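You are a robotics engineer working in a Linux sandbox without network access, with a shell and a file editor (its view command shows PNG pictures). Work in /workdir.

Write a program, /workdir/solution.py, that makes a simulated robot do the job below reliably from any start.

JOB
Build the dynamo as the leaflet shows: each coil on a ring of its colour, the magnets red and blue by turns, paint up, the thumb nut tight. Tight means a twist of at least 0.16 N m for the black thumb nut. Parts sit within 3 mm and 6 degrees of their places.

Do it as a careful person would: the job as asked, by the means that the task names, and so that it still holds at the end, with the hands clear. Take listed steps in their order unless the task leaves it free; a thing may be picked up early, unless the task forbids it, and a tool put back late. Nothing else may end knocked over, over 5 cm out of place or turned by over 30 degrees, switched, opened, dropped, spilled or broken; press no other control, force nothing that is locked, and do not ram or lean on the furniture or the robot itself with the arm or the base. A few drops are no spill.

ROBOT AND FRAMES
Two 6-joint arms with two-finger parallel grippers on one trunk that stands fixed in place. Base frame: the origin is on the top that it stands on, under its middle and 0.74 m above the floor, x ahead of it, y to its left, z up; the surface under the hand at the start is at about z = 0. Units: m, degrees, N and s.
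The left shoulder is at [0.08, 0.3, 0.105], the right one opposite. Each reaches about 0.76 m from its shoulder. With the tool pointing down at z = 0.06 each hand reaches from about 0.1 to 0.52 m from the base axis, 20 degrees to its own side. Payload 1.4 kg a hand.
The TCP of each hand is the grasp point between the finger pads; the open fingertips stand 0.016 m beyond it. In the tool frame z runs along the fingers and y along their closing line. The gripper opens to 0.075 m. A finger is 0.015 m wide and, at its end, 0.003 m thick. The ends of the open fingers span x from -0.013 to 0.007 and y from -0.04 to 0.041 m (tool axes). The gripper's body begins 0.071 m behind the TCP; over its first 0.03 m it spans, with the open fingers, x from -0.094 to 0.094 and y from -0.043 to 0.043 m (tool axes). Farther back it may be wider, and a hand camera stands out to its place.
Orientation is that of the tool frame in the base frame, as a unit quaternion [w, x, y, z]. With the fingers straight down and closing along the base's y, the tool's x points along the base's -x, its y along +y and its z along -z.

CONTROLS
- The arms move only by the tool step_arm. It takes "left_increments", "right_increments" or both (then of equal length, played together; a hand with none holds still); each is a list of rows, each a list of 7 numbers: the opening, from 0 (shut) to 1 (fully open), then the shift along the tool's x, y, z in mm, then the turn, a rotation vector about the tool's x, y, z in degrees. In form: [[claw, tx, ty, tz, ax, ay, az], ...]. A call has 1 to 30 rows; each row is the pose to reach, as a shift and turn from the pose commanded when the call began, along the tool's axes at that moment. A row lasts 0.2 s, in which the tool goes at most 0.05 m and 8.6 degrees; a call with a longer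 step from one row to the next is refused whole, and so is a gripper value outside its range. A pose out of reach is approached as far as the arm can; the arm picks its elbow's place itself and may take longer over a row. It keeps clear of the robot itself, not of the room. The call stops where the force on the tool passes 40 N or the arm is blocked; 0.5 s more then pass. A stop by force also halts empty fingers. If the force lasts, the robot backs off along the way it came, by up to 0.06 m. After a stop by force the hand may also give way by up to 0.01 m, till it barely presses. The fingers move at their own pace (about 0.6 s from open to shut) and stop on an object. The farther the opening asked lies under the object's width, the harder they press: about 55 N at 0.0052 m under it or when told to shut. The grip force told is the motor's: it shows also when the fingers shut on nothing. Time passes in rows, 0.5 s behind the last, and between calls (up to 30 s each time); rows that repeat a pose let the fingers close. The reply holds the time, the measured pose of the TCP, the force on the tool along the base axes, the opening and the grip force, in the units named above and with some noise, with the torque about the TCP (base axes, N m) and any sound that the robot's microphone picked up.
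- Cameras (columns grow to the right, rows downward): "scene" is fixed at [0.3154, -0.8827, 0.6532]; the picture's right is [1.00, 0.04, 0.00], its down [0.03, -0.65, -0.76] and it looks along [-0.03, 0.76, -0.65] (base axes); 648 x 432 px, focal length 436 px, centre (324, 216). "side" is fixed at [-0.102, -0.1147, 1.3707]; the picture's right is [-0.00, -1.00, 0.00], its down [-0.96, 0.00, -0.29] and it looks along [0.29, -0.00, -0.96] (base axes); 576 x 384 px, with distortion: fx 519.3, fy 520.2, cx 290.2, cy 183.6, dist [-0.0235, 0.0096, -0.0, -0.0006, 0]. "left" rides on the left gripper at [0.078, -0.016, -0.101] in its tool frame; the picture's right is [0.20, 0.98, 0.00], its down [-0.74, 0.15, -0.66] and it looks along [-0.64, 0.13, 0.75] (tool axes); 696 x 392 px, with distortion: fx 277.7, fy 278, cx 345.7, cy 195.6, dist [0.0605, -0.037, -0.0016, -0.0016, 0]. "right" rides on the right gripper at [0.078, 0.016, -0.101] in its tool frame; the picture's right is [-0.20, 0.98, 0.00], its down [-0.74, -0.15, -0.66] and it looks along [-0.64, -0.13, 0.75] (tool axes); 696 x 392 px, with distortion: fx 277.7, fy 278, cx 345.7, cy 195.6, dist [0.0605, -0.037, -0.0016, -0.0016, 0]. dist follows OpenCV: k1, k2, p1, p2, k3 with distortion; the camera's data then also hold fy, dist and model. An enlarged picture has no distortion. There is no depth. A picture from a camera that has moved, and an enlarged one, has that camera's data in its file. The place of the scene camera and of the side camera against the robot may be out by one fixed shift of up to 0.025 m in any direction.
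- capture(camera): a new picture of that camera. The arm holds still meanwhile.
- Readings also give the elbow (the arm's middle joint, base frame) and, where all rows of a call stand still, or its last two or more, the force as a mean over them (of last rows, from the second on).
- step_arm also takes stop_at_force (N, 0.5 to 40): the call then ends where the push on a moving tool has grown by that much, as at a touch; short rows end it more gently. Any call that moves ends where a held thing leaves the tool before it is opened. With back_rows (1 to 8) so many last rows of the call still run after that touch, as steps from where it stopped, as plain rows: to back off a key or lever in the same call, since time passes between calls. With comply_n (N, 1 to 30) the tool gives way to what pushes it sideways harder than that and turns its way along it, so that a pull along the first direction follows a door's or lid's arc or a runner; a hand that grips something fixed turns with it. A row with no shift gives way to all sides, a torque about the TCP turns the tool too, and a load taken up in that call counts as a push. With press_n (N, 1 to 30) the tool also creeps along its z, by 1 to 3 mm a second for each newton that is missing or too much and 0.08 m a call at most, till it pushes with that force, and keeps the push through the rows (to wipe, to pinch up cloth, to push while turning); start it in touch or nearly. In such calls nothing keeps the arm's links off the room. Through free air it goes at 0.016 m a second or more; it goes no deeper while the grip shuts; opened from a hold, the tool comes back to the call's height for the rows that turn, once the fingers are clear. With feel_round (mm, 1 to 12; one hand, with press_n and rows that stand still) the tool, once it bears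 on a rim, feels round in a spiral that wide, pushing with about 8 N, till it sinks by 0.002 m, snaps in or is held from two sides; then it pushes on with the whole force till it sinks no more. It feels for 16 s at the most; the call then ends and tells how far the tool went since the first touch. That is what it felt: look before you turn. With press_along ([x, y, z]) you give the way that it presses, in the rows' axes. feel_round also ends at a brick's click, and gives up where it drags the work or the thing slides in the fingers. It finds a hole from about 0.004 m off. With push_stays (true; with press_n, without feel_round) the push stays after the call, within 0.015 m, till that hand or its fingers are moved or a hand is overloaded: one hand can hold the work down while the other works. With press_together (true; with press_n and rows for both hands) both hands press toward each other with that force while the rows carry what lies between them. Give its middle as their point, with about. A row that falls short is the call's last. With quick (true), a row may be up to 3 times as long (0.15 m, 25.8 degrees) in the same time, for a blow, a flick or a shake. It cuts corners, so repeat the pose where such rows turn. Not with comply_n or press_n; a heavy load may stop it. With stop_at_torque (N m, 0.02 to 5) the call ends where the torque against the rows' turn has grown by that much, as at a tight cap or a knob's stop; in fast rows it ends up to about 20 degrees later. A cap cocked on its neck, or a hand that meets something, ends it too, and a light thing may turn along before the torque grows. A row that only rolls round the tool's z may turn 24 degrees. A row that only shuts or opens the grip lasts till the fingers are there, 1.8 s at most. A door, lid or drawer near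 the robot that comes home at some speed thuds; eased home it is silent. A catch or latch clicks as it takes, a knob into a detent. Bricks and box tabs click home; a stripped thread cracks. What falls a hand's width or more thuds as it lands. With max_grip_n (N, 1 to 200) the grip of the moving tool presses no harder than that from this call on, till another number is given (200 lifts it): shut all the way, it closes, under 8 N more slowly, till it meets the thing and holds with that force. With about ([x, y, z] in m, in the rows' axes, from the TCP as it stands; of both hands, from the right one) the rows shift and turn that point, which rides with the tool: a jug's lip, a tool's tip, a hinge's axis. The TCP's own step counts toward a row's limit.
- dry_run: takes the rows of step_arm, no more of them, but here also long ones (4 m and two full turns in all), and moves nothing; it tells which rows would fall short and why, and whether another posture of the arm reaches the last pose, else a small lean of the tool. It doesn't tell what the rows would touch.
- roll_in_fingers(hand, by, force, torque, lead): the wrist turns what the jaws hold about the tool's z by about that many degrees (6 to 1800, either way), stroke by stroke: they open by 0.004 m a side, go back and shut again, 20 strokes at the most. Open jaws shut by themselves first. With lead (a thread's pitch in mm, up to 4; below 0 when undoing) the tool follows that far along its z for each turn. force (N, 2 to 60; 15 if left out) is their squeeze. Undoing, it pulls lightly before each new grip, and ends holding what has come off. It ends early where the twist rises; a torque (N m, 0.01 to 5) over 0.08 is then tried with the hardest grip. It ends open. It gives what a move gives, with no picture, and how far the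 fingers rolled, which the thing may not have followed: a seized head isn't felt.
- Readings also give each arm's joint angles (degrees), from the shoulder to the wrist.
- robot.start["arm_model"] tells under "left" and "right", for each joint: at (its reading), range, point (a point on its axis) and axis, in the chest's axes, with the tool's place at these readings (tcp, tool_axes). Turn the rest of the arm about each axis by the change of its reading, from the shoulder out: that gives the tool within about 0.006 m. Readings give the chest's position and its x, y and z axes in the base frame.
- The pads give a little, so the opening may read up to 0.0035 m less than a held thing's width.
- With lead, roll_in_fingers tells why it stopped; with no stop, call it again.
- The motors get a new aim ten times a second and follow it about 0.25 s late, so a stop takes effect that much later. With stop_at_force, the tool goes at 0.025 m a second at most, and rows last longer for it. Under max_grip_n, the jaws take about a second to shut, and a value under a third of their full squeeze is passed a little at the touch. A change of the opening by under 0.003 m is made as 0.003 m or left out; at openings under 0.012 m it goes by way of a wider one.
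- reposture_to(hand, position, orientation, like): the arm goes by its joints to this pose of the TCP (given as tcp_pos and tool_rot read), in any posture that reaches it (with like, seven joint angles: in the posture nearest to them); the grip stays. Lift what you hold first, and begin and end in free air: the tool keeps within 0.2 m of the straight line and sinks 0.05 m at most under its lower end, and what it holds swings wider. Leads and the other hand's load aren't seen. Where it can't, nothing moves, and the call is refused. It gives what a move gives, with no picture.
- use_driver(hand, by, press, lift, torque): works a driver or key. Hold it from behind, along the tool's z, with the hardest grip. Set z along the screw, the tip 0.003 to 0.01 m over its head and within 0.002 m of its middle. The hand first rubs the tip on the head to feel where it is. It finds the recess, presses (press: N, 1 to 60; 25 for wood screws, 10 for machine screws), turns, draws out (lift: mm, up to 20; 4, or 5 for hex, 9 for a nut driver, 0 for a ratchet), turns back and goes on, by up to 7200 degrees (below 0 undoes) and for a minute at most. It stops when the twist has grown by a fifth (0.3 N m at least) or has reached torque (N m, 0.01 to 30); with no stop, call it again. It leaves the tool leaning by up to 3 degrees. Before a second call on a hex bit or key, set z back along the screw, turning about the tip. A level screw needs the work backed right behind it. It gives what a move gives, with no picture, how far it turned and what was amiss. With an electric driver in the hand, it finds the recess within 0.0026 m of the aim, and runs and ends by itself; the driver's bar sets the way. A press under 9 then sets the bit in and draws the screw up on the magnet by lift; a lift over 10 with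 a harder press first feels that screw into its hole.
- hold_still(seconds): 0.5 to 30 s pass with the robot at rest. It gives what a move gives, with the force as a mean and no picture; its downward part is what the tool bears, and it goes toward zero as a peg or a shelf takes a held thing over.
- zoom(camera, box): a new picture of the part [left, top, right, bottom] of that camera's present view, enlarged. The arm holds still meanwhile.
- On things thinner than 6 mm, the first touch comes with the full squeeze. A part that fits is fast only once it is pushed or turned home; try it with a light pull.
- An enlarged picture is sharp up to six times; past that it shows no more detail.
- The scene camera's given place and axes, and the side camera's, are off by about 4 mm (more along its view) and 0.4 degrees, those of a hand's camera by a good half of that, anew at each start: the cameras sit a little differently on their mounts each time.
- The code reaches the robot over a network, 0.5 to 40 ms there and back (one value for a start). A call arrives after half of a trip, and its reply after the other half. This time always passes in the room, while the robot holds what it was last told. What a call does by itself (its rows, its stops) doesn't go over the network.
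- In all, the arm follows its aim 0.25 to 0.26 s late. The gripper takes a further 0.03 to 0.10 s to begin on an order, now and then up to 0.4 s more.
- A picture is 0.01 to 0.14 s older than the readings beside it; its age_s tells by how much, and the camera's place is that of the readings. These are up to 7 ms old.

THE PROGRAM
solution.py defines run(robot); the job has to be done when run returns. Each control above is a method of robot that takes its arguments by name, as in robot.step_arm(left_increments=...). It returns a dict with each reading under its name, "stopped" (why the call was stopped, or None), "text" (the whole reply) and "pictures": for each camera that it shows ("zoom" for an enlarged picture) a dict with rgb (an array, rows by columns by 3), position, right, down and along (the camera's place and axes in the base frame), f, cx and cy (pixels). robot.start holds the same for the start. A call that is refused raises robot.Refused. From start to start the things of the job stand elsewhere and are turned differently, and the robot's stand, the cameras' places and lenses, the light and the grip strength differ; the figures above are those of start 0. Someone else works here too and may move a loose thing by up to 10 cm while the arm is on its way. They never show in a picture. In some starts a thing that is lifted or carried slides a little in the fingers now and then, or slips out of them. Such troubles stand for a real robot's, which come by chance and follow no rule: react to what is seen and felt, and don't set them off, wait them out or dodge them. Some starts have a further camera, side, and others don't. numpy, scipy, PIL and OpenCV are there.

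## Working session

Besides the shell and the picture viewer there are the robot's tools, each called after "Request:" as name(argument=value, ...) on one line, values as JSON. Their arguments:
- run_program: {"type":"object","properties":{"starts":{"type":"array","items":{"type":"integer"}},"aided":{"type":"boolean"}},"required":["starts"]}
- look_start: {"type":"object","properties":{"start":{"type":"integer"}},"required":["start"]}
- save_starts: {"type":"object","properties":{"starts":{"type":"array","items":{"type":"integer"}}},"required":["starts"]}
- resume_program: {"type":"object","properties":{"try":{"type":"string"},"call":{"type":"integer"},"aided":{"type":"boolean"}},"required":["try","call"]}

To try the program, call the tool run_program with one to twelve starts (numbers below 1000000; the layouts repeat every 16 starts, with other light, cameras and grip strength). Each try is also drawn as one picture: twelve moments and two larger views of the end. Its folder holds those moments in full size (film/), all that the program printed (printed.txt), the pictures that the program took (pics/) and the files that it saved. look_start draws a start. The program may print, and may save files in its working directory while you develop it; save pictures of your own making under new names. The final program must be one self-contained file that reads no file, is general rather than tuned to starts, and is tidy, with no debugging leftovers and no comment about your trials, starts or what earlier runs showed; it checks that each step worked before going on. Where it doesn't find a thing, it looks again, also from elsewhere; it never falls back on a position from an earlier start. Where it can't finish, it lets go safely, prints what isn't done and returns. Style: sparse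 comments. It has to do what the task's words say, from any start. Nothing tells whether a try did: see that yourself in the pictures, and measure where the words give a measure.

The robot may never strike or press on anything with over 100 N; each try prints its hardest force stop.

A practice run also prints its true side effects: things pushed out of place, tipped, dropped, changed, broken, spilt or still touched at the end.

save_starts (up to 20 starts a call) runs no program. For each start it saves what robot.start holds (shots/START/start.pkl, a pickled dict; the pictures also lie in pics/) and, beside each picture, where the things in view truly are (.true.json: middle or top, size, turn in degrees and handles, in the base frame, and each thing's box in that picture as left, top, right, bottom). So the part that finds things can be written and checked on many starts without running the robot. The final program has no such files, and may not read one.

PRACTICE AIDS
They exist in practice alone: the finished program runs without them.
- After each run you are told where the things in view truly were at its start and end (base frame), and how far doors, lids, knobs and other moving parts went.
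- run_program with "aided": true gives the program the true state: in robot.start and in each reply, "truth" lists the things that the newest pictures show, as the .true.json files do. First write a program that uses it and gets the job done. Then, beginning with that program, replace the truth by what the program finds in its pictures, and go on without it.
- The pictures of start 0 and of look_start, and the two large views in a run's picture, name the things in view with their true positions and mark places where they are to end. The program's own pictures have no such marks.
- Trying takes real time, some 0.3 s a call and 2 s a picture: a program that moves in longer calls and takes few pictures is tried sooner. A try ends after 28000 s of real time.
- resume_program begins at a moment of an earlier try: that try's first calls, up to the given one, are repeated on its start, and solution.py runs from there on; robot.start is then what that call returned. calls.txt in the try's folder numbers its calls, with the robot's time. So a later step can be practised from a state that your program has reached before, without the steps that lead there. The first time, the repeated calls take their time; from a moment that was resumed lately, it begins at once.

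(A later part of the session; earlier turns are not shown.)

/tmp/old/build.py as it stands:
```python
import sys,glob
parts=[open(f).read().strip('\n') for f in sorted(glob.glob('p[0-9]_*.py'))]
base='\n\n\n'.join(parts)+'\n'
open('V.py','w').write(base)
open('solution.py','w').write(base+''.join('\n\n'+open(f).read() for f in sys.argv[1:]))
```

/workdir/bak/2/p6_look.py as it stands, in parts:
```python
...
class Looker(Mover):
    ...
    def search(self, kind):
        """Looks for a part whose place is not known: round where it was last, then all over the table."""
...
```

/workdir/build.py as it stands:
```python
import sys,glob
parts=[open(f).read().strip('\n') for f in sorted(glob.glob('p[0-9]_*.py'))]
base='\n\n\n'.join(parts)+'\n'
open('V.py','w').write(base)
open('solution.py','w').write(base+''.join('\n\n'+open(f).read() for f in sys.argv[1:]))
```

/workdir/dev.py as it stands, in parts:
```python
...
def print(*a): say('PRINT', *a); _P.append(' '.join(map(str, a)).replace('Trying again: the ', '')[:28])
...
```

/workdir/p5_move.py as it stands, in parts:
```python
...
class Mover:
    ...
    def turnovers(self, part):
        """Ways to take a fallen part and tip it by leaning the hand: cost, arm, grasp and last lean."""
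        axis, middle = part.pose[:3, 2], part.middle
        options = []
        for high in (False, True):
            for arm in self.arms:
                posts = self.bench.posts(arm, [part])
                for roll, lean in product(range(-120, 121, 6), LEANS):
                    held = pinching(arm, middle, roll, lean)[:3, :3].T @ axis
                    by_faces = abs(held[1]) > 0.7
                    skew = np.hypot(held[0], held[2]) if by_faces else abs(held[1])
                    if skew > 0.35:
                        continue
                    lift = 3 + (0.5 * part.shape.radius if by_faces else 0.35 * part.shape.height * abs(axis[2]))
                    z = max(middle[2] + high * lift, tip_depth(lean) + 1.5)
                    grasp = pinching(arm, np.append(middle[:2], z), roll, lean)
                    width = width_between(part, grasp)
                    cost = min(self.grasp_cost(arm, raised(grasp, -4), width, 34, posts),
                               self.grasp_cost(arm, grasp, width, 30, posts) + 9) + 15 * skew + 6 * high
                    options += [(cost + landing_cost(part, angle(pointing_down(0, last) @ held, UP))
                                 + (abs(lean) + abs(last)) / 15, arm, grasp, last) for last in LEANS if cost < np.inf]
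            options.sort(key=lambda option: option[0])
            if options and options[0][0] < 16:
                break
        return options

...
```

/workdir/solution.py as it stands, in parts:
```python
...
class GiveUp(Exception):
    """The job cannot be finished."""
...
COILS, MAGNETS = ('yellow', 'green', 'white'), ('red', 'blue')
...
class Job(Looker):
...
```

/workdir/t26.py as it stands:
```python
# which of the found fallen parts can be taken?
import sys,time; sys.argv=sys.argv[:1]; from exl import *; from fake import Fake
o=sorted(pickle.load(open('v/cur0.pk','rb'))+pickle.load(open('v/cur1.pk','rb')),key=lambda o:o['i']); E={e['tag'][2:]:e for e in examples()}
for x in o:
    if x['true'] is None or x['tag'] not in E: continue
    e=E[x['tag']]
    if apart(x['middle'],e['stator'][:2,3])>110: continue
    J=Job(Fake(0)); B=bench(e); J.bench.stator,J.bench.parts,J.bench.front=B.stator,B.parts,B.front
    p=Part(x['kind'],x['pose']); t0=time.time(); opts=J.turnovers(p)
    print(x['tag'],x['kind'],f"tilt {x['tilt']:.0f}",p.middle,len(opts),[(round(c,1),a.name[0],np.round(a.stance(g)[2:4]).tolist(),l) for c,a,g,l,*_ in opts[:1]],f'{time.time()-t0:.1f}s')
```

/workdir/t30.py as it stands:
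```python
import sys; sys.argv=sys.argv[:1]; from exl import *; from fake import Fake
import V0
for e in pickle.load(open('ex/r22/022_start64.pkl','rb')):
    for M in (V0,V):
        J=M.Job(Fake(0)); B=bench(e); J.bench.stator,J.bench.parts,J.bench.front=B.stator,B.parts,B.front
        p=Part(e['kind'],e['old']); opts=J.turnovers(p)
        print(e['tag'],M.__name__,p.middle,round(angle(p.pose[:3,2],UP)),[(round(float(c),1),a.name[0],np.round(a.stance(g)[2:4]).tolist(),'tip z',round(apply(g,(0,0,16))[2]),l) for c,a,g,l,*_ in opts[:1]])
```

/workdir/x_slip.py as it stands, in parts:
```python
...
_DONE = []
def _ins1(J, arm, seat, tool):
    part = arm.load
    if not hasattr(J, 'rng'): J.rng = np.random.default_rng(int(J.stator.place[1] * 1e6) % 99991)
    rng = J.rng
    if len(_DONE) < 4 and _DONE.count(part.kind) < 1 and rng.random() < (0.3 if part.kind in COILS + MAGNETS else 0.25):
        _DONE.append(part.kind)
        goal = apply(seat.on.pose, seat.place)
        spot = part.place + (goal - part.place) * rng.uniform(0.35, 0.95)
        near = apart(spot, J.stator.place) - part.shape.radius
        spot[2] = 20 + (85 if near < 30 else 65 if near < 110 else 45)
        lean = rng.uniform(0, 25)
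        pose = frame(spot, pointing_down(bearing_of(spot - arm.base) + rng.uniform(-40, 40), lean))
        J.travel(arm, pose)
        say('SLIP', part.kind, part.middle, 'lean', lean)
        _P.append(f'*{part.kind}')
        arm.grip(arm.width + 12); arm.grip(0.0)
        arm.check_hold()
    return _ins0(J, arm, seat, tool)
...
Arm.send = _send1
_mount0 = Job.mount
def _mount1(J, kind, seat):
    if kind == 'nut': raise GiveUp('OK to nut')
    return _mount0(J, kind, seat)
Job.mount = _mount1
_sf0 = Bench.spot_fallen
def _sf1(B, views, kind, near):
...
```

```bash
cd /workdir; python3 - <<'E'
def sub(f,a,b,n=1):
    s=open(f).read(); assert s.count(a)>=1,(f,a); open(f,'w').write(s.replace(a,b) if n==0 else s.replace(a,b,n))
sub('p5_move.py',"options[0][0] < 16:","options[0][0] < 9:")
sub('p5_move.py',"30, posts) + 9) + 15 * skew + 6 * high","30, posts) + 10) + 15 * skew + 5 * high")
E
python3 build.py; export OMP_NUM_THREADS=1; python3 t30.py | grep " V "; python3 t26.py | cut -c1-130 | sed 's/np.float64//'
```

```text
022_64.365 V [ 304.4 -168.3   45.9] 27 [(9.1, 'r', [64.0, -6.0], 'tip z', 49, -4)]
022_64.381 V [ 302.  -169.6   47.5] 22 [(8.5, 'r', [67.0, -18.0], 'tip z', 51, -18)]
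022_64.397 V [ 301.7 -169.5   47.7] 39 [(8.3, 'r', [66.0, 54.0], 'tip z', 50, -32)]
022_64.478 V [ 301.7 -170.    46.4] 0 [(5.4, 'r', [66.0, -114.0], 'tip z', 50, 3)]
022_64.484 V [ 303.4 -169.8   47.7] 28 [(8.7, 'r', [67.0, -12.0], 'tip z', 51, -25)]
022_64.508 V [ 300.3 -171.3   48.9] 32 [(8.0, 'r', [67.0, -65.0], 'tip z', 52, 10)]
022_64.514 V [ 304.1 -169.2   46.8] 27 [(8.9, 'r', [66.0, -12.0], 'tip z', 50, -25)]
022_64.595 V [ 301.9 -170.8   45.9] 0 [(5.4, 'r', [65.0, -114.0], 'tip z', 50, 3)]
022_64.601 V [ 302.7 -171.1   45.9] 30 [(8.5, 'r', [63.0, 6.0], 'tip z', 49, 3)]
7_49.409 bearing tilt 134 [ 314.5 -119.2   11.2] 957 [((9.9), 'r', [27.0, 54.0], 38)] 2.3s
7_50.117 yellow tilt 153 [259.6 138.3  16.5] 2618 [((2.6), 'l', [27.0, -42.0], -18)] 2.0s
7_50.168 green tilt 33 [205.1  76.1  28.6] 4961 [((7.8), 'l', [48.0, -108.0], 24)] 4.2s
7_50.268 sleeve tilt 29 [276.3  58.   28.5] 2882 [((11.4), 'l', [39.0, 84.0], -18)] 4.5s
7_50.394 sleeve tilt 153 [275.8  55.6  26.7] 2178 [((13.9), 'r', [38.0, -24.0], -11)] 5.1s
7_52.262 bearing tilt 154 [401.   43.   10.2] 550 [((6.7), 'r', [21.0, 108.0], -25)] 2.0s
7_53.162 white tilt 25 [249.6 169.7  15.3] 1331 [((3.8), 'l', [26.0, -30.0], -11)] 2.1s
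7_54.395 red tilt 16 [256.2 -30.6  45.3] 7832 [((6.4), 'l', [65.0, -72.0], 10)] 8.2s
7_54.497 red tilt 25 [253.2 -30.1  49.7] 3751 [((6.2), 'r', [60.0, -120.0], 10)] 2.7s
7_54.524 red tilt 24 [254.2 -29.6  46.1] 6094 [((12.4), 'l', [65.0, -66.0], 10)] 5.2s
7_54.627 red tilt 27 [254.3 -30.7  49.7] 7194 [((11.3), 'r', [69.0, 66.0], -25)] 6.6s
7_56.73 green tilt 32 [387.6   8.2  18.7] 2211 [((3.0), 'l', [30.0, -114.0], -25)] 2.0s
7_56.106 green tilt 30 [386.1   7.5  21.1] 2464 [((2.7), 'l', [32.0, 60.0], 31)] 1.7s
7_56.157 white tilt 0 [350.1  32.   21.4] 1936 [((4.4), 'r', [32.0, -12.0], 3)] 3.9s
7_56.339 white tilt 6 [349.8  30.4  22. ] 1474 [((5.7), 'l', [33.0, 84.0], 3)] 4.0s
7_56.409 white tilt 0 [349.1  30.4  22.2] 1331 [((4.4), 'r', [33.0, -96.0], 3)] 3.9s
7_56.574 white tilt 180 [349.4  33.4  22.7] 2948 [((4.4), 'r', [34.0, 0.0], 3)] 4.0s
7_56.769 bearing tilt 151 [219.4  42.8  12.9] 2200 [((4.2), 'l', [22.0, 18.0], 3)] 2.2s
7_56.779 bearing tilt 33 [221.2  44.5  10. ] 3861 [((8.1), 'r', [26.0, 77.0], 3)] 4.1s
7_56.841 rotor tilt 19 [338.3 -99.6  39.5] 5291 [((1.8), 'r', [50.0, -101.0], 3)] 2.9s
7_57.186 white tilt 90 [ 234.9 -137.    30.5] 2002 [((17.5), 'r', [39.0, -6.0], -32)] 3.7s
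7_60.50 green tilt 0 [304.4 -60.6  20.4] 2024 [((4.4), 'r', [31.0, -42.0], 3)] 4.0s
7_60.56 green tilt 180 [303.4 -61.2  19.9] 1958 [((4.5), 'r', [31.0, -30.0], -4)] 4.0s
7_60.333 sleeve tilt 90 [289.5 -99.8  20.1] 1782 [((26.1), 'r', [31.0, -78.0], 3)] 3.8s
7_60.474 sleeve tilt 90 [ 290.5 -100.4   19.6] 2387 [((22.3), 'r', [31.0, -72.0], 3)] 4.1s
7_61.297 bearing tilt 0 [346.6  19.7  34.6] 5390 [((1.9), 'r', [46.0, -78.0], 3)] 3.8s
7_61.495 bearing tilt 90 [248.6 -54.6  16.2] 1562 [((21.2), 'l', [29.0, 91.0], -32)] 4.4s
7_62.154 green tilt 39 [308.4  66.4  27.8] 2816 [((9.5), 'r', [47.0, -108.0], -32)] 2.8s
7_62.274 yellow tilt 90 [327.4  -3.6  28.9] 1177 [((26.1), 'l', [42.0, -120.0], 38)] 3.3s
7_62.360 yellow tilt 90 [328.1  -5.1  27.3] 638 [((29.5), 'l', [40.0, 79.0], -32)] 3.2s
```

```bash
cd /workdir; python3 - <<'E'
s=open('x_slip.py').read()
s=s.replace("if len(_DONE) < 4 and _DONE.count(part.kind) < 1 and rng.random() < (0.3 if part.kind in COILS + MAGNETS else 0.25):",
"if (len(_DONE) < 3 or part.kind == 'nut') and _DONE.count(part.kind) < 1 and rng.random() < (0.13 if part.kind in COILS else 0.3 if part.kind in MAGNETS else 0.55 if part.kind == 'nut' else 0.3):")
s=s.replace("""_mount0 = Job.mount
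def _mount1(J, kind, seat):
    if kind == 'nut': raise GiveUp('OK to nut')
    return _mount0(J, kind, seat)
Job.mount = _mount1
""","""def _screw1(J, *a): raise GiveUp('OK nut on')
Job.screw_down = _screw1
""")
open('x_slip.py','w').write(s)
E
python3 build.py dev.py x_slip.py; python3 -c "import solution"; mkdir -p bak/11; cp p*.py bak/11
```

```text
(no output)
```

Request:
run_program(starts=[64,65,66,67,71,73,74,75,76,77,78,79], aided=true)

```text
start 64: the program ran to its end; ended at 542 s after 419 calls; force stops 0; side effects: none; picture: runs/024_start64/film.png
truly, at the start (base frame, m): yellow coil middle [0.455, 0.011, 0.009], turned -109.0 degrees; green coil middle [0.138, 0.037, 0.009], turned -83.0 degrees; white coil middle [0.326, 0.027, 0.009], turned -138.0 degrees; yellow coil middle [0.25, 0.015, 0.009], turned -117.0 degrees; green coil middle [0.329, 0.281, 0.009], turned 31.0 degrees; white coil middle [0.318, 0.163, 0.009], turned -109.0 degrees; brass shaft sleeve middle [0.438, 0.072, 0.012], turned 59.0 degrees; rotor bearing middle [0.45, -0.062, 0.005], turned 171.0 degrees; magnet rotor middle [0.407, -0.324, 0.013], turned -93.0 degrees; rotor bearing middle [0.384, 0.144, 0.005], turned 4.0 degrees; red rotor magnet middle [0.289, -0.238, 0.008], turned -66.0 degrees; blue rotor magnet middle [0.265, -0.305, 0.008], turned -143.0 degrees; red rotor magnet middle [0.178, -0.18, 0.008], turned 11.0 degrees; blue rotor magnet middle [0.278, -0.402, 0.008], turned 86.0 degrees; black thumb nut middle [0.311, -0.54, 0.008], turned -101.0 degrees; stator plate middle [0.303, -0.11, 0.037], turned -90.0 degrees
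truly, at the end (base frame, m): 
*green|green coil slipped out of th|*yellow|yellow coil slipped out of t|*sleeve|sleeve slipped out of the fi|Not finished, as OK nut on.

start 65: the program ran to its end; ended at 1259 s after 686 calls; force stops 0; side effects: none; picture: runs/024_start65/film.png
truly, at the start (base frame, m): yellow coil middle [0.415, 0.022, 0.009], turned 95.0 degrees; green coil middle [0.076, -0.08, 0.009], turned -87.0 degrees; white coil middle [0.286, -0.057, 0.009], turned 102.0 degrees; yellow coil middle [0.307, 0.146, 0.009], turned 68.0 degrees; green coil middle [0.379, 0.158, 0.009], turned 134.0 degrees; white coil middle [0.157, -0.062, 0.009], turned 100.0 degrees; brass shaft sleeve middle [0.21, 0.005, 0.012], turned 74.0 degrees; rotor bearing middle [0.503, 0.092, 0.005], turned 106.0 degrees; magnet rotor middle [0.402, -0.419, 0.013], turned 22.0 degrees; rotor bearing middle [0.478, 0.022, 0.005], turned 3.0 degrees; red rotor magnet middle [0.179, -0.283, 0.008], turned -132.0 degrees; blue rotor magnet middle [0.152, -0.367, 0.008], turned -174.0 degrees; red rotor magnet middle [0.205, -0.432, 0.008], turned -122.0 degrees; blue rotor magnet middle [0.246, -0.517, 0.008], turned 40.0 degrees; black thumb nut middle [0.269, -0.449, 0.008], turned -79.0 degrees; stator plate middle [0.303, -0.21, 0.037], turned -90.0 degrees
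truly, at the end (base frame, m): yellow coil middle [0.275, -0.162, 0.021], turned 44.0 degrees; green coil middle [0.357, -0.21, 0.021], turned -2.0 degrees; white coil middle [0.331, -0.163, 0.021], turned 132.0 degrees; yellow coil middle [0.33, -0.257, 0.021], turned 32.0 degrees; green coil middle [0.249, -0.21, 0.021], turned 79.0 degrees; white coil middle [0.276, -0.257, 0.021], turned 44.0 degrees; rotor bearing middle [0.303, -0.21, 0.04], turned -58.0 degrees; magnet rotor middle [0.304, -0.209, 0.049], turned 62.0 degrees; rotor bearing middle [0.303, -0.145, 0.017], turned 42.0 degrees; red rotor magnet middle [0.179, -0.283, 0.008], turned -132.0 degrees; blue rotor magnet middle [0.152, -0.367, 0.008], turned -174.0 degrees; red rotor magnet middle [0.205, -0.432, 0.008], turned -122.0 degrees; blue rotor magnet middle [0.246, -0.517, 0.008], turned 40.0 degrees; black thumb nut middle [0.269, -0.449, 0.008], turned -79.0 degrees; stator plate middle [0.303, -0.21, 0.037], turned -90.0 degrees; dynamo leaflet middle [0.619, -0.154, 0.133], turned -91.0 degrees
*green|green coil slipped out of th|yellow coil slipped out of t|Trying again: there is no wa|*bearing|bearing slipped out of the f|fingers missed the bearing.|Trying again: there is no wa|fingers missed the bearing.|fingers missed the bearing.|Not finished, as CAP. Not mo

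start 66: the program ran to its end; ended at 1258 s after 665 calls; force stops 0; side effects: none; picture: runs/024_start66/film.png
truly, at the start (base frame, m): yellow coil middle [0.306, 0.261, 0.009], turned -94.0 degrees; green coil middle [0.128, 0.127, 0.009], turned -74.0 degrees; white coil middle [0.344, 0.176, 0.009], turned -111.0 degrees; yellow coil middle [0.33, 0.395, 0.009], turned 99.0 degrees; green coil middle [0.208, 0.392, 0.009], turned -68.0 degrees; white coil middle [0.199, 0.251, 0.009], turned 13.0 degrees; brass shaft sleeve middle [0.285, 0.199, 0.012], turned 160.0 degrees; rotor bearing middle [0.418, 0.202, 0.005], turned 69.0 degrees; magnet rotor middle [0.357, -0.144, 0.013], turned -172.0 degrees; rotor bearing middle [0.428, 0.325, 0.005], turned -172.0 degrees; red rotor magnet middle [0.077, 0.018, 0.008], turned -24.0 degrees; blue rotor magnet middle [0.039, -0.154, 0.008], turned 140.0 degrees; red rotor magnet middle [0.141, -0.165, 0.008], turned 174.0 degrees; blue rotor magnet middle [0.224, -0.232, 0.008], turned -154.0 degrees; black thumb nut middle [0.364, -0.319, 0.008], turned 155.0 degrees; dynamo leaflet middle [0.566, 0.132, 0.133], turned -90.0 degrees
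truly, at the end (base frame, m): yellow coil middle [0.226, 0.088, 0.021], turned -136.0 degrees; green coil middle [0.309, 0.04, 0.021], turned -55.0 degrees; white coil middle [0.281, 0.088, 0.021], turned -125.0 degrees; yellow coil middle [0.28, -0.007, 0.021], turned -109.0 degrees; green coil middle [0.199, 0.04, 0.021], turned -161.0 degrees; white coil middle [0.226, -0.007, 0.021], turned -62.0 degrees; brass shaft sleeve middle [0.253, 0.04, 0.024], turned 131.0 degrees; rotor bearing middle [0.278, 0.054, 0.017], turned 154.0 degrees; magnet rotor middle [0.357, -0.144, 0.013], turned -172.0 degrees; rotor bearing middle [0.428, 0.325, 0.005], turned -172.0 degrees; red rotor magnet middle [0.077, 0.018, 0.008], turned -24.0 degrees; blue rotor magnet middle [0.039, -0.154, 0.008], turned 140.0 degrees; red rotor magnet middle [0.141, -0.165, 0.008], turned 174.0 degrees; blue rotor magnet middle [0.224, -0.232, 0.008], turned -154.0 degrees; black thumb nut middle [0.364, -0.319, 0.008], turned 155.0 degrees; stator plate middle [0.253, 0.04, 0.037], turned -90.0 degrees
white coil slipped out of th|*yellow|yellow coil slipped out of t|*bearing|bearing slipped out of the f|Trying again: there is no wa|Trying again: there is no wa|fingers missed the bearing.|Not finished, as CAP. Not mo

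start 67: the program ran to its end; ended at 1263 s after 704 calls; force stops 0; side effects: none; picture: runs/024_start67/film.png
truly, at the start (base frame, m): yellow coil middle [0.433, 0.118, 0.009], turned -109.0 degrees; green coil middle [0.256, 0.087, 0.009], turned -14.0 degrees; white coil middle [0.466, 0.017, 0.009], turned -63.0 degrees; yellow coil middle [0.117, 0.141, 0.009], turned 3.0 degrees; green coil middle [0.33, 0.063, 0.009], turned -94.0 degrees; white coil middle [0.171, -0.03, 0.009], turned -149.0 degrees; brass shaft sleeve middle [0.402, 0.206, 0.012], turned 147.0 degrees; rotor bearing middle [0.464, 0.18, 0.005], turned -40.0 degrees; magnet rotor middle [0.393, -0.375, 0.013], turned 176.0 degrees; rotor bearing middle [0.322, 0.141, 0.005], turned 51.0 degrees; red rotor magnet middle [0.162, -0.106, 0.008], turned -74.0 degrees; blue rotor magnet middle [0.263, -0.276, 0.008], turned -80.0 degrees; red rotor magnet middle [0.061, -0.153, 0.008], turned 38.0 degrees; blue rotor magnet middle [0.192, -0.423, 0.008], turned -165.0 degrees; black thumb nut middle [0.441, -0.5, 0.008], turned -18.0 degrees; stator plate middle [0.303, -0.11, 0.037], turned -90.0 degrees
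truly, at the end (base frame, m): yellow coil middle [0.276, -0.063, 0.021], turned -131.0 degrees; green coil middle [0.249, -0.11, 0.021], turned -33.0 degrees; white coil middle [0.276, -0.158, 0.021], turned -92.0 degrees; yellow coil middle [0.33, -0.157, 0.021], turned 127.0 degrees; green coil middle [0.358, -0.109, 0.021], turned -54.0 degrees; white coil middle [0.33, -0.062, 0.021], turned -135.0 degrees; brass shaft sleeve middle [0.303, -0.11, 0.024], turned 103.0 degrees; rotor bearing middle [0.276, -0.066, 0.048], turned 117.0 degrees; magnet rotor middle [0.302, -0.11, 0.049], turned -134.0 degrees; rotor bearing middle [0.303, -0.11, 0.04], turned 6.0 degrees; red rotor magnet middle [0.162, -0.106, 0.008], turned -74.0 degrees; blue rotor magnet middle [0.263, -0.276, 0.008], turned -80.0 degrees; red rotor magnet middle [0.061, -0.153, 0.008], turned 38.0 degrees; blue rotor magnet middle [0.192, -0.423, 0.008], turned -165.0 degrees; black thumb nut middle [0.441, -0.5, 0.008], turned -18.0 degrees; stator plate middle [0.303, -0.11, 0.037], turned -90.0 degrees
yellow coil is not where it |*yellow|yellow coil slipped out of t|*bearing|bearing slipped out of the f|Trying again: there is no wa|Not finished, as CAP. Not mo

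start 71: the program ran to its end; ended at 1256 s after 659 calls; force stops 0; side effects: none; picture: runs/024_start71/film.png
truly, at the start (base frame, m): yellow coil middle [0.206, 0.108, 0.009], turned -78.0 degrees; green coil middle [0.147, 0.115, 0.009], turned -177.0 degrees; white coil middle [0.358, 0.076, 0.009], turned -93.0 degrees; yellow coil middle [0.242, 0.248, 0.009], turned -100.0 degrees; green coil middle [0.203, 0.344, 0.009], turned 82.0 degrees; white coil middle [0.36, 0.195, 0.009], turned -66.0 degrees; brass shaft sleeve middle [0.421, 0.009, 0.012], turned -79.0 degrees; rotor bearing middle [0.41, -0.07, 0.005], turned 77.0 degrees; magnet rotor middle [0.331, -0.282, 0.013], turned 1.0 degrees; rotor bearing middle [0.273, 0.123, 0.005], turned -62.0 degrees; red rotor magnet middle [0.065, -0.155, 0.008], turned 12.0 degrees; blue rotor magnet middle [0.181, -0.318, 0.008], turned 68.0 degrees; red rotor magnet middle [0.139, -0.192, 0.008], turned 32.0 degrees; blue rotor magnet middle [0.206, -0.391, 0.008], turned -107.0 degrees; black thumb nut middle [0.296, -0.408, 0.008], turned 65.0 degrees; stator plate middle [0.253, -0.06, 0.037], turned -90.0 degrees
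truly, at the end (base frame, m): yellow coil middle [0.226, -0.012, 0.021], turned -77.0 degrees; green coil middle [0.308, -0.06, 0.021], turned -147.0 degrees; white coil middle [0.28, -0.012, 0.021], turned 178.0 degrees; yellow coil middle [0.281, -0.107, 0.021], turned -75.0 degrees; green coil middle [0.198, -0.06, 0.021], turned -11.0 degrees; white coil middle [0.226, -0.107, 0.021], turned -114.0 degrees; brass shaft sleeve middle [0.253, -0.06, 0.024], turned 135.0 degrees; rotor bearing middle [0.41, -0.07, 0.005], turned 77.0 degrees; magnet rotor middle [0.331, -0.282, 0.013], turned 1.0 degrees; rotor bearing middle [0.302, -0.027, 0.026], turned -22.0 degrees; red rotor magnet middle [0.065, -0.155, 0.008], turned 12.0 degrees; blue rotor magnet middle [0.181, -0.318, 0.008], turned 68.0 degrees; red rotor magnet middle [0.139, -0.192, 0.008], turned 32.0 degrees; blue rotor magnet middle [0.206, -0.391, 0.008], turned -107.0 degrees; black thumb nut middle [0.296, -0.408, 0.008], turned 65.0 degrees; stator plate middle [0.253, -0.06, 0.037], turned -90.0 degrees
green coil slipped out of th|*sleeve|sleeve slipped out of the fi|*bearing|bearing slipped out of the f|fingers missed the bearing.|Not finished, as CAP. Not mo

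start 73: the program ran to its end; ended at 1260 s after 880 calls; force stops 0; side effects: none; picture: runs/024_start73/film.png
truly, at the start (base frame, m): yellow coil middle [0.374, 0.13, 0.009], turned -70.0 degrees; green coil middle [0.245, 0.02, 0.009], turned -94.0 degrees; white coil middle [0.304, 0.054, 0.009], turned 16.0 degrees; yellow coil middle [0.138, 0.249, 0.009], turned -123.0 degrees; green coil middle [0.275, 0.127, 0.009], turned -147.0 degrees; white coil middle [0.195, 0.149, 0.009], turned 163.0 degrees; brass shaft sleeve middle [0.401, 0.028, 0.012], turned -180.0 degrees; rotor bearing middle [0.118, 0.017, 0.005], turned -9.0 degrees; magnet rotor middle [0.364, -0.291, 0.013], turned -94.0 degrees; rotor bearing middle [0.387, -0.08, 0.005], turned -55.0 degrees; red rotor magnet middle [0.054, -0.155, 0.008], turned 122.0 degrees; blue rotor magnet middle [0.153, -0.407, 0.008], turned 55.0 degrees; red rotor magnet middle [0.211, -0.353, 0.008], turned 44.0 degrees; blue rotor magnet middle [0.34, -0.425, 0.008], turned -46.0 degrees; black thumb nut middle [0.418, -0.525, 0.008], turned 41.0 degrees; dynamo leaflet middle [0.57, -0.114, 0.133], turned -89.0 degrees
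truly, at the end (base frame, m): yellow coil middle [0.226, -0.063, 0.021], turned -107.0 degrees; green coil middle [0.307, -0.11, 0.021], turned -116.0 degrees; white coil middle [0.28, -0.062, 0.021], turned 38.0 degrees; yellow coil middle [0.28, -0.157, 0.021], turned 138.0 degrees; green coil middle [0.199, -0.11, 0.021], turned 179.0 degrees; white coil middle [0.226, -0.157, 0.021], turned 122.0 degrees; brass shaft sleeve middle [0.253, -0.11, 0.024], turned 111.0 degrees; rotor bearing middle [0.253, -0.11, 0.059], turned 36.0 degrees; magnet rotor middle [0.253, -0.11, 0.049], turned -19.0 degrees; rotor bearing middle [0.253, -0.11, 0.04], turned -42.0 degrees; red rotor magnet middle [0.302, -0.086, 0.048], turned 107.0 degrees; blue rotor magnet middle [0.229, -0.06, 0.048], turned -160.0 degrees; red rotor magnet middle [0.203, -0.134, 0.048], turned 142.0 degrees; blue rotor magnet middle [0.276, -0.159, 0.048], turned 64.0 degrees; black thumb nut middle [0.276, -0.151, 0.063], turned 154.0 degrees; stator plate middle [0.253, -0.11, 0.037], turned -90.0 degrees
*white|white coil slipped out of th|*rotor|rotor slipped out of the fin|*bearing|bearing slipped out of the f|*nut|nut slipped out of the finge|Trying again: there is no wa|Not finished, as CAP. Not mo

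start 74: the program ran to its end; ended at 703 s after 541 calls; force stops 0; side effects: none; picture: runs/024_start74/film.png
truly, at the start (base frame, m): yellow coil middle [0.329, 0.288, 0.009], turned -11.0 degrees; green coil middle [0.115, 0.158, 0.009], turned -115.0 degrees; white coil middle [0.235, 0.126, 0.009], turned 14.0 degrees; yellow coil middle [0.277, 0.413, 0.009], turned -10.0 degrees; green coil middle [0.365, 0.226, 0.009], turned -141.0 degrees; white coil middle [0.319, 0.135, 0.009], turned -87.0 degrees; brass shaft sleeve middle [0.262, 0.352, 0.012], turned 108.0 degrees; rotor bearing middle [0.266, 0.207, 0.005], turned 118.0 degrees; magnet rotor middle [0.396, -0.22, 0.013], turned -87.0 degrees; rotor bearing middle [0.467, 0.257, 0.005], turned 167.0 degrees; red rotor magnet middle [0.157, -0.098, 0.008], turned -57.0 degrees; blue rotor magnet middle [0.049, -0.109, 0.008], turned -135.0 degrees; red rotor magnet middle [0.191, -0.173, 0.008], turned 80.0 degrees; blue rotor magnet middle [0.268, -0.378, 0.008], turned 130.0 degrees; black thumb nut middle [0.469, -0.387, 0.008], turned 123.0 degrees; stator plate middle [0.303, -0.01, 0.037], turned -90.0 degrees
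truly, at the end (base frame, m): yellow coil middle [0.276, 0.037, 0.021], turned -61.0 degrees; green coil middle [0.249, -0.01, 0.021], turned 176.0 degrees; white coil middle [0.276, -0.057, 0.021], turned 0.0 degrees; yellow coil middle [0.331, -0.057, 0.021], turned -47.0 degrees; green coil middle [0.358, -0.011, 0.021], turned 179.0 degrees; white coil middle [0.331, 0.037, 0.021], turned 11.0 degrees; brass shaft sleeve middle [0.303, -0.01, 0.024], turned 40.0 degrees; rotor bearing middle [0.303, -0.01, 0.04], turned 87.0 degrees; magnet rotor middle [0.302, -0.01, 0.049], turned -51.0 degrees; rotor bearing middle [0.303, -0.01, 0.059], turned 7.0 degrees; red rotor magnet middle [0.356, -0.016, 0.048], turned -81.0 degrees; blue rotor magnet middle [0.309, 0.045, 0.048], turned -91.0 degrees; red rotor magnet middle [0.247, -0.004, 0.048], turned 91.0 degrees; blue rotor magnet middle [0.296, -0.065, 0.048], turned -139.0 degrees; black thumb nut middle [0.303, -0.009, 0.071], turned -61.0 degrees; stator plate middle [0.303, -0.01, 0.037], turned -90.0 degrees
green coil slipped out of th|*yellow|yellow coil slipped out of t|*blue|blue magnet slipped out of t|*nut|nut slipped out of the finge|Not finished, as OK nut on.

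start 75: the program ran to its end; ended at 1257 s after 695 calls; force stops 0; side effects: none; picture: runs/024_start75/film.png
truly, at the start (base frame, m): yellow coil middle [0.453, 0.087, 0.009], turned 58.0 degrees; green coil middle [0.136, 0.069, 0.009], turned 89.0 degrees; white coil middle [0.323, 0.072, 0.009], turned -161.0 degrees; yellow coil middle [0.121, 0.141, 0.009], turned -166.0 degrees; green coil middle [0.346, 0.245, 0.009], turned 159.0 degrees; white coil middle [0.228, 0.14, 0.009], turned 165.0 degrees; brass shaft sleeve middle [0.519, 0.213, 0.012], turned 70.0 degrees; rotor bearing middle [0.447, -0.072, 0.005], turned -132.0 degrees; magnet rotor middle [0.406, -0.3, 0.013], turned -88.0 degrees; rotor bearing middle [0.22, 0.212, 0.005], turned -37.0 degrees; red rotor magnet middle [0.234, -0.266, 0.008], turned 113.0 degrees; blue rotor magnet middle [0.278, -0.399, 0.008], turned 5.0 degrees; red rotor magnet middle [0.27, -0.318, 0.008], turned -56.0 degrees; blue rotor magnet middle [0.185, -0.391, 0.008], turned 88.0 degrees; black thumb nut middle [0.242, -0.469, 0.008], turned -70.0 degrees; stator plate middle [0.303, -0.11, 0.037], turned -90.0 degrees
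truly, at the end (base frame, m): yellow coil middle [0.276, -0.062, 0.021], turned 28.0 degrees; green coil middle [0.358, -0.11, 0.021], turned 82.0 degrees; white coil middle [0.33, -0.063, 0.021], turned 174.0 degrees; yellow coil middle [0.33, -0.157, 0.021], turned -150.0 degrees; green coil middle [0.248, -0.11, 0.021], turned 105.0 degrees; white coil middle [0.276, -0.157, 0.021], turned 139.0 degrees; brass shaft sleeve middle [0.303, -0.11, 0.024], turned 21.0 degrees; rotor bearing middle [0.303, -0.11, 0.04], turned 156.0 degrees; magnet rotor middle [0.302, -0.11, 0.049], turned -51.0 degrees; rotor bearing middle [0.286, -0.083, 0.055], turned -159.0 degrees; red rotor magnet middle [0.234, -0.266, 0.008], turned 113.0 degrees; blue rotor magnet middle [0.278, -0.399, 0.008], turned 5.0 degrees; red rotor magnet middle [0.27, -0.318, 0.008], turned -56.0 degrees; blue rotor magnet middle [0.185, -0.391, 0.008], turned 88.0 degrees; black thumb nut middle [0.242, -0.469, 0.008], turned -70.0 degrees; stator plate middle [0.303, -0.11, 0.037], turned -90.0 degrees
*white|white coil slipped out of th|*bearing|bearing slipped out of the f|Trying again: there is no wa|Not finished, as CAP. Not mo

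start 76: the program ran to its end; ended at 508 s after 261 calls; force stops 0; side effects: none; picture: runs/024_start76/film.png
truly, at the start (base frame, m): yellow coil middle [0.43, 0.087, 0.009], turned -97.0 degrees; green coil middle [0.178, -0.05, 0.009], turned -170.0 degrees; white coil middle [0.35, 0.033, 0.009], turned 155.0 degrees; yellow coil middle [0.142, 0.187, 0.009], turned 112.0 degrees; green coil middle [0.425, 0.019, 0.009], turned 141.0 degrees; white coil middle [0.188, 0.026, 0.009], turned -129.0 degrees; brass shaft sleeve middle [0.38, 0.16, 0.012], turned -32.0 degrees; rotor bearing middle [0.446, -0.102, 0.005], turned 62.0 degrees; magnet rotor middle [0.385, -0.33, 0.013], turned -88.0 degrees; rotor bearing middle [0.371, 0.096, 0.005], turned -174.0 degrees; red rotor magnet middle [0.223, -0.228, 0.008], turned -135.0 degrees; blue rotor magnet middle [0.154, -0.238, 0.008], turned -178.0 degrees; red rotor magnet middle [0.268, -0.342, 0.008], turned -90.0 degrees; blue rotor magnet middle [0.194, -0.354, 0.008], turned -171.0 degrees; black thumb nut middle [0.508, -0.483, 0.008], turned -2.0 degrees; stator plate middle [0.303, -0.11, 0.037], turned -90.0 degrees
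truly, at the end (base frame, m): yellow coil middle [0.276, -0.063, 0.021], turned -125.0 degrees; green coil middle [0.358, -0.11, 0.021], turned 158.0 degrees; white coil middle [0.33, -0.062, 0.021], turned -173.0 degrees; yellow coil middle [0.274, -0.062, 0.039], turned 95.0 degrees; green coil middle [0.249, -0.11, 0.021], turned 117.0 degrees; white coil middle [0.276, -0.157, 0.021], turned -164.0 degrees; brass shaft sleeve middle [0.38, 0.16, 0.012], turned -32.0 degrees; rotor bearing middle [0.446, -0.102, 0.005], turned 62.0 degrees; magnet rotor middle [0.385, -0.33, 0.013], turned -88.0 degrees; rotor bearing middle [0.371, 0.096, 0.005], turned -174.0 degrees; red rotor magnet middle [0.223, -0.228, 0.008], turned -135.0 degrees; blue rotor magnet middle [0.154, -0.238, 0.008], turned -178.0 degrees; red rotor magnet middle [0.268, -0.342, 0.008], turned -90.0 degrees; blue rotor magnet middle [0.194, -0.354, 0.008], turned -171.0 degrees; black thumb nut middle [0.508, -0.483, 0.008], turned -2.0 degrees; stator plate middle [0.303, -0.11, 0.037], turned -90.0 degrees
*yellow|yellow coil slipped out of t|Not finished, as the yellow

start 77: the program ran to its end; ended at 552 s after 435 calls; force stops 0; side effects: none; picture: runs/024_start77/film.png
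truly, at the start (base frame, m): yellow coil middle [0.323, 0.141, 0.009], turned -77.0 degrees; green coil middle [0.15, 0.222, 0.009], turned 138.0 degrees; white coil middle [0.372, 0.199, 0.009], turned 0.0 degrees; yellow coil middle [0.296, 0.4, 0.009], turned -47.0 degrees; green coil middle [0.437, 0.172, 0.009], turned 83.0 degrees; white coil middle [0.285, 0.254, 0.009], turned -95.0 degrees; brass shaft sleeve middle [0.265, 0.153, 0.012], turned 135.0 degrees; rotor bearing middle [0.471, 0.075, 0.005], turned 75.0 degrees; magnet rotor middle [0.406, -0.268, 0.013], turned 71.0 degrees; rotor bearing middle [0.369, 0.315, 0.005], turned 64.0 degrees; red rotor magnet middle [0.219, -0.125, 0.008], turned -82.0 degrees; blue rotor magnet middle [0.24, -0.234, 0.008], turned -48.0 degrees; red rotor magnet middle [0.165, -0.181, 0.008], turned 114.0 degrees; blue rotor magnet middle [0.187, -0.293, 0.008], turned 169.0 degrees; black thumb nut middle [0.371, -0.414, 0.008], turned -158.0 degrees; dynamo leaflet middle [0.609, 0.061, 0.133], turned -88.0 degrees
truly, at the end (base frame, m): yellow coil middle [0.275, 0.038, 0.021], turned -95.0 degrees; green coil middle [0.249, -0.01, 0.021], turned 31.0 degrees; white coil middle [0.33, 0.038, 0.021], turned 82.0 degrees; yellow coil middle [0.331, -0.057, 0.021], turned -63.0 degrees; green coil middle [0.358, -0.01, 0.021], turned 55.0 degrees; white coil middle [0.276, -0.058, 0.021], turned -142.0 degrees; brass shaft sleeve middle [0.303, -0.01, 0.024], turned 117.0 degrees; rotor bearing middle [0.303, -0.01, 0.04], turned 80.0 degrees; magnet rotor middle [0.303, -0.01, 0.049], turned 114.0 degrees; rotor bearing middle [0.303, -0.01, 0.059], turned 2.0 degrees; red rotor magnet middle [0.353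, -0.03, 0.048], turned -89.0 degrees; blue rotor magnet middle [0.322, 0.041, 0.048], turned 41.0 degrees; red rotor magnet middle [0.251, 0.01, 0.048], turned -174.0 degrees; blue rotor magnet middle [0.283, -0.061, 0.048], turned -108.0 degrees; black thumb nut middle [0.303, -0.01, 0.08], turned -129.0 degrees; stator plate middle [0.303, -0.01, 0.037], turned -90.0 degrees
*red|red magnet slipped out of th|Not finished, as OK nut on.

start 78: the program ran to its end; ended at 1258 s after 607 calls; force stops 0; side effects: none; picture: runs/024_start78/film.png
truly, at the start (base frame, m): yellow coil middle [0.363, 0.17, 0.009], turned 83.0 degrees; green coil middle [0.234, 0.146, 0.009], turned -101.0 degrees; white coil middle [0.444, 0.137, 0.009], turned 117.0 degrees; yellow coil middle [0.313, 0.381, 0.009], turned -36.0 degrees; green coil middle [0.461, 0.252, 0.009], turned -172.0 degrees; white coil middle [0.235, 0.216, 0.009], turned -119.0 degrees; brass shaft sleeve middle [0.145, 0.018, 0.012], turned -37.0 degrees; rotor bearing middle [0.549, 0.372, 0.005], turned 173.0 degrees; magnet rotor middle [0.417, -0.19, 0.013], turned -93.0 degrees; rotor bearing middle [0.217, 0.373, 0.005], turned 176.0 degrees; red rotor magnet middle [0.25, -0.141, 0.008], turned -140.0 degrees; blue rotor magnet middle [0.047, -0.158, 0.008], turned 120.0 degrees; red rotor magnet middle [0.154, -0.197, 0.008], turned 175.0 degrees; blue rotor magnet middle [0.335, -0.403, 0.008], turned -112.0 degrees; black thumb nut middle [0.345, -0.349, 0.008], turned 161.0 degrees; stator plate middle [0.303, -0.01, 0.037], turned -90.0 degrees
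truly, at the end (base frame, m): yellow coil middle [0.276, 0.038, 0.021], turned 56.0 degrees; green coil middle [0.358, -0.01, 0.021], turned -106.0 degrees; white coil middle [0.331, 0.038, 0.021], turned -164.0 degrees; yellow coil middle [0.331, -0.057, 0.021], turned -47.0 degrees; green coil middle [0.248, -0.01, 0.021], turned 137.0 degrees; white coil middle [0.276, -0.058, 0.021], turned -153.0 degrees; brass shaft sleeve middle [0.303, -0.01, 0.024], turned -60.0 degrees; rotor bearing middle [0.549, 0.372, 0.005], turned 173.0 degrees; magnet rotor middle [0.417, -0.19, 0.013], turned -93.0 degrees; rotor bearing middle [0.302, 0.014, 0.017], turned 126.0 degrees; red rotor magnet middle [0.25, -0.141, 0.008], turned -140.0 degrees; blue rotor magnet middle [0.047, -0.158, 0.008], turned 120.0 degrees; red rotor magnet middle [0.154, -0.197, 0.008], turned 175.0 degrees; blue rotor magnet middle [0.335, -0.403, 0.008], turned -112.0 degrees; black thumb nut middle [0.345, -0.349, 0.008], turned 161.0 degrees; stator plate middle [0.303, -0.01, 0.037], turned -90.0 degrees
*bearing|bearing slipped out of the f|Trying again: there is no wa|fingers missed the bearing.|Not finished, as CAP. Not mo

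start 79: the program ran to its end; ended at 1258 s after 681 calls; force stops 0; side effects: none; picture: runs/024_start79/film.png
truly, at the start (base frame, m): yellow coil middle [0.357, 0.224, 0.009], turned -84.0 degrees; green coil middle [0.289, 0.151, 0.009], turned -177.0 degrees; white coil middle [0.469, 0.08, 0.009], turned 4.0 degrees; yellow coil middle [0.109, 0.157, 0.009], turned -179.0 degrees; green coil middle [0.447, 0.285, 0.009], turned -37.0 degrees; white coil middle [0.169, 0.202, 0.009], turned -144.0 degrees; brass shaft sleeve middle [0.475, -0.039, 0.012], turned -178.0 degrees; rotor bearing middle [0.4, 0.151, 0.005], turned 10.0 degrees; magnet rotor middle [0.41, -0.226, 0.013], turned -88.0 degrees; rotor bearing middle [0.28, 0.211, 0.005], turned 147.0 degrees; red rotor magnet middle [0.232, -0.147, 0.008], turned -121.0 degrees; blue rotor magnet middle [0.27, -0.212, 0.008], turned -3.0 degrees; red rotor magnet middle [0.181, -0.213, 0.008], turned 155.0 degrees; blue rotor magnet middle [0.159, -0.296, 0.008], turned -136.0 degrees; black thumb nut middle [0.232, -0.48, 0.008], turned -45.0 degrees; stator plate middle [0.303, -0.01, 0.037], turned -90.0 degrees
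truly, at the end (base frame, m): yellow coil middle [0.276, 0.037, 0.021], turned -121.0 degrees; green coil middle [0.357, -0.01, 0.021], turned -152.0 degrees; white coil middle [0.331, 0.038, 0.021], turned 0.0 degrees; yellow coil middle [0.331, -0.058, 0.021], turned -150.0 degrees; green coil middle [0.249, -0.01, 0.021], turned -94.0 degrees; white coil middle [0.276, -0.058, 0.021], turned 167.0 degrees; brass shaft sleeve middle [0.303, -0.01, 0.024], turned -58.0 degrees; rotor bearing middle [0.322, 0.014, 0.027], turned -77.0 degrees; magnet rotor middle [0.41, -0.226, 0.013], turned -88.0 degrees; rotor bearing middle [0.28, 0.211, 0.005], turned 147.0 degrees; red rotor magnet middle [0.232, -0.147, 0.008], turned -121.0 degrees; blue rotor magnet middle [0.27, -0.212, 0.008], turned -3.0 degrees; red rotor magnet middle [0.181, -0.213, 0.008], turned 155.0 degrees; blue rotor magnet middle [0.159, -0.296, 0.008], turned -136.0 degrees; black thumb nut middle [0.232, -0.48, 0.008], turned -45.0 degrees; stator plate middle [0.303, -0.01, 0.037], turned -90.0 degrees
*green|green coil slipped out of th|*bearing|bearing slipped out of the f|fingers missed the bearing.|Not finished, as CAP. Not mo
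```

```bash
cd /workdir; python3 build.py
python3 - <<'E'
import glob,re
for f in sorted(glob.glob('runs/01[0-9]_*/log.txt')+glob.glob('runs/02*/log.txt')):
    L=open(f,errors='ignore').read().split('\n'); picks=0; lastslip=-99; n=0
    for i,l in enumerate(L):
        if '>> pick' in l or '>> turn_over' in l: picks+=1
        if 'SLIP' in l or 'DROP' in l: lastslip=i
        if 'PRINT' in l and re.search('slipped|tilted in|shifted in',l) and i-lastslip>8:
            prev=[x for x in L[max(0,i-12):i] if ' step ' in x][-1:]
            m=re.search(r'-> (\[[^]]*\]).* t ([\d.]+)(.{0,30})',prev[0]) if prev else None
            print(f[5:-8],'pick',picks,l[l.index('PRINT')+20:][:45],m.groups() if m else '')
E
```

```text
012_start10 pick 5 the rotor has shifted in the fingers. ('[ 394.8 -216.    28.2]', '162.4', '  ')
012_start10 pick 5 the rotor has shifted in the fingers. ('[ 395.8 -266.2   45.3]', '167.2', '  ')
012_start10 pick 5 the rotor has shifted in the fingers. ('[ 395.2 -265.6   45.7]', '171.4', '  ')
012_start10 pick 5 the rotor has shifted in the fingers. ('[ 396.1 -266.3   43.8]', '175.6', '  ')
012_start10 pick 5 the rotor has shifted in the fingers. ('[ 396.6 -265.4   44. ]', '179.8', '  ')
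012_start6 pick 5 the rotor has shifted in the fingers. ('[ 416.5 -240.2   27.5]', '150.1', '  ')
012_start6 pick 5 the rotor has shifted in the fingers. ('[ 420.5 -240.8   45.1]', '154.6', '  ')
012_start6 pick 5 the rotor has shifted in the fingers. ('[ 419.6 -239.7   45.2]', '158.8', '  ')
012_start6 pick 5 the rotor has shifted in the fingers. ('[ 420.2 -240.    45.8]', '163.1', '  ')
012_start6 pick 5 the rotor has shifted in the fingers. ('[ 420.1 -240.2   45.4]', '167.3', '  ')
012_start7 pick 5 the rotor has shifted in the fingers. ('[257.9 -68.5 110.9]', '159.7', '  ')
012_start7 pick 6 the rotor slipped out of the fingers. ('[ 299.9 -180.9   81.1]', '186.3', ' stopped in row 5 (right hand)')
012_start7 pick 9 the red slipped out of the fingers. ('[ 255.3 -158.6   79.9]', '269.7', ' stopped in row 6 (right hand)')
013_start9 pick 2 the white slipped out of the fingers. ('[270.8 -46.8  61.6]', '170.4', ' stopped in row 6 (right hand)')
014_start7 pick 2 the white slipped out of the fingers. ('[334.   34.9  50.9]', '89.6', ' stopped in row 7 (right hand)')
014_start7 pick 8 lipped out of the fingers ('[405.3 -43.4  47.7]', '261.8', ' stopped in row 5 (right hand)')
015_start38 pick 1 the green slipped out of the fingers. ('[355.4 -17.8  65.7]', '58.1', ' stopped in row 7 (left hand):')
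015_start42 pick 4 the green slipped out of the fingers. ('[223.2 129.   52.5]', '173.9', ' stopped in row 7 (left hand):')
015_start48 pick 1 the green slipped out of the fingers. ('[297.9 -30.6  56.1]', '99.2', ' stopped in row 7 (right hand)')
015_start48 pick 2 the green slipped out of the fingers. ('[300.4 -19.8  52.9]', '116.9', ' stopped in row 5 (right hand)')
017_start51 pick 14 the bearing has tilted in the fingers. ('[ 301.5 -113.2   97. ]', '411.7', '  ')
017_start52 pick 6 the white slipped out of the fingers. ('[290.9 174.3  68.8]', '184.3', ' stopped in row 6 (left hand):')
017_start52 pick 17 the bearing slipped out of the fingers. ('[554.3 366.   81.6]', '489.9', ' stopped in row 5 (left hand):')
017_start53 pick 8 the yellow slipped out of the fingers. ('[255.7 427.   48.9]', '232.8', ' stopped in row 5 (left hand):')
017_start54 pick 8 the sleeve slipped out of the fingers. ('[414.  -19.6  54. ]', '219.6', ' stopped in row 8 (left hand):')
017_start54 pick 9 the sleeve slipped out of the fingers. ('[348.9  -2.   88.3]', '243.8', ' stopped in row 10 (right hand')
017_start56 pick 2 the green slipped out of the fingers. ('[357.4 -14.3  61.3]', '94.2', ' stopped in row 6 (left hand):')
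017_start56 pick 3 the green slipped out of the fingers. ('[366.7  14.9  65.1]', '165.0', ' stopped in row 5 (left hand):')
017_start56 pick 6 the white slipped out of the fingers. ('[328.7  36.9  63.4]', '244.7', ' stopped in row 6 (left hand):')
017_start56 pick 22 the bearing has tilted in the fingers. ('[302.5  -7.8 100. ]', '1495.6', '  ')
017_start59 pick 10 the sleeve slipped out of the fingers. ('[432.   76.2  60.7]', '308.6', ' stopped in row 7 (left hand):')
017_start59 pick 18 the red slipped out of the fingers. ('[ 312.8 -207.8   75.4]', '517.8', ' stopped in row 6 (right hand)')
017_start62 pick 8 the yellow slipped out of the fingers. ('[403.5 136.6  51.7]', '337.2', ' stopped in row 9 (left hand):')
018_start65 pick 15 the red slipped out of the fingers. ('[ 263.3 -311.6   61.8]', '351.6', ' stopped in row 8 (right hand)')
018_start69 pick 11 the red slipped out of the fingers. ('[281.2   8.7  81.6]', '305.8', ' stopped in row 5 (left hand):')
019_start71 pick 6 the yellow slipped out of the fingers. ('[302.5 181.1  52. ]', '185.0', ' stopped in row 5 (left hand):')
019_start74 pick 8 the sleeve has tilted in the fingers. ('[302.9 -17.3 102. ]', '291.8', '  ')
019_start75 pick 1 the green slipped out of the fingers. ('[281.8  -8.2  55.2]', '119.0', ' stopped in row 7 (right hand)')
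019_start93 pick 8 the bearing has tilted in the fingers. ('[303.1  -8.2 100.7]', '306.0', '  ')
022_start65 pick 8 the white coil slipped out of the fingers. ('[ 253.5 -142.1   62.9]', '271.2', ' stopped in row 6 (right hand)')
022_start75 pick 6 the green coil slipped out of the fingers. ('[357.   90.8  48.9]', '257.7', ' stopped in row 7 (left hand):')
022_start75 pick 16 the bearing slipped out of the fingers. ('[221.1 158.3  51.2]', '548.9', ' stopped in row 5 (left hand):')
023_start100 pick 11 the bearing has tilted in the fingers. ('[308.4  97.3  98.8]', '347.9', '  ')
023_start105 pick 7 the yellow coil slipped out of the fingers. ('[252.8  -3.1  56.6]', '280.5', ' stopped in row 5 (right hand)')
024_start65 pick 9 the yellow coil slipped out of the fingers. ('[343.2 -75.   66. ]', '316.5', ' stopped in row 8 (right hand)')
024_start66 pick 2 the white coil slipped out of the fingers. ('[296.3 112.   58.5]', '95.4', ' stopped in row 5 (left hand):')
024_start71 pick 4 the green coil slipped out of the fingers. ('[320.7 167.7  49.8]', '168.4', ' stopped in row 9 (left hand):')
024_start74 pick 1 the green coil slipped out of the fingers. ('[367.1  10.4  66.2]', '152.7', ' stopped in row 9 (left hand):')
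```

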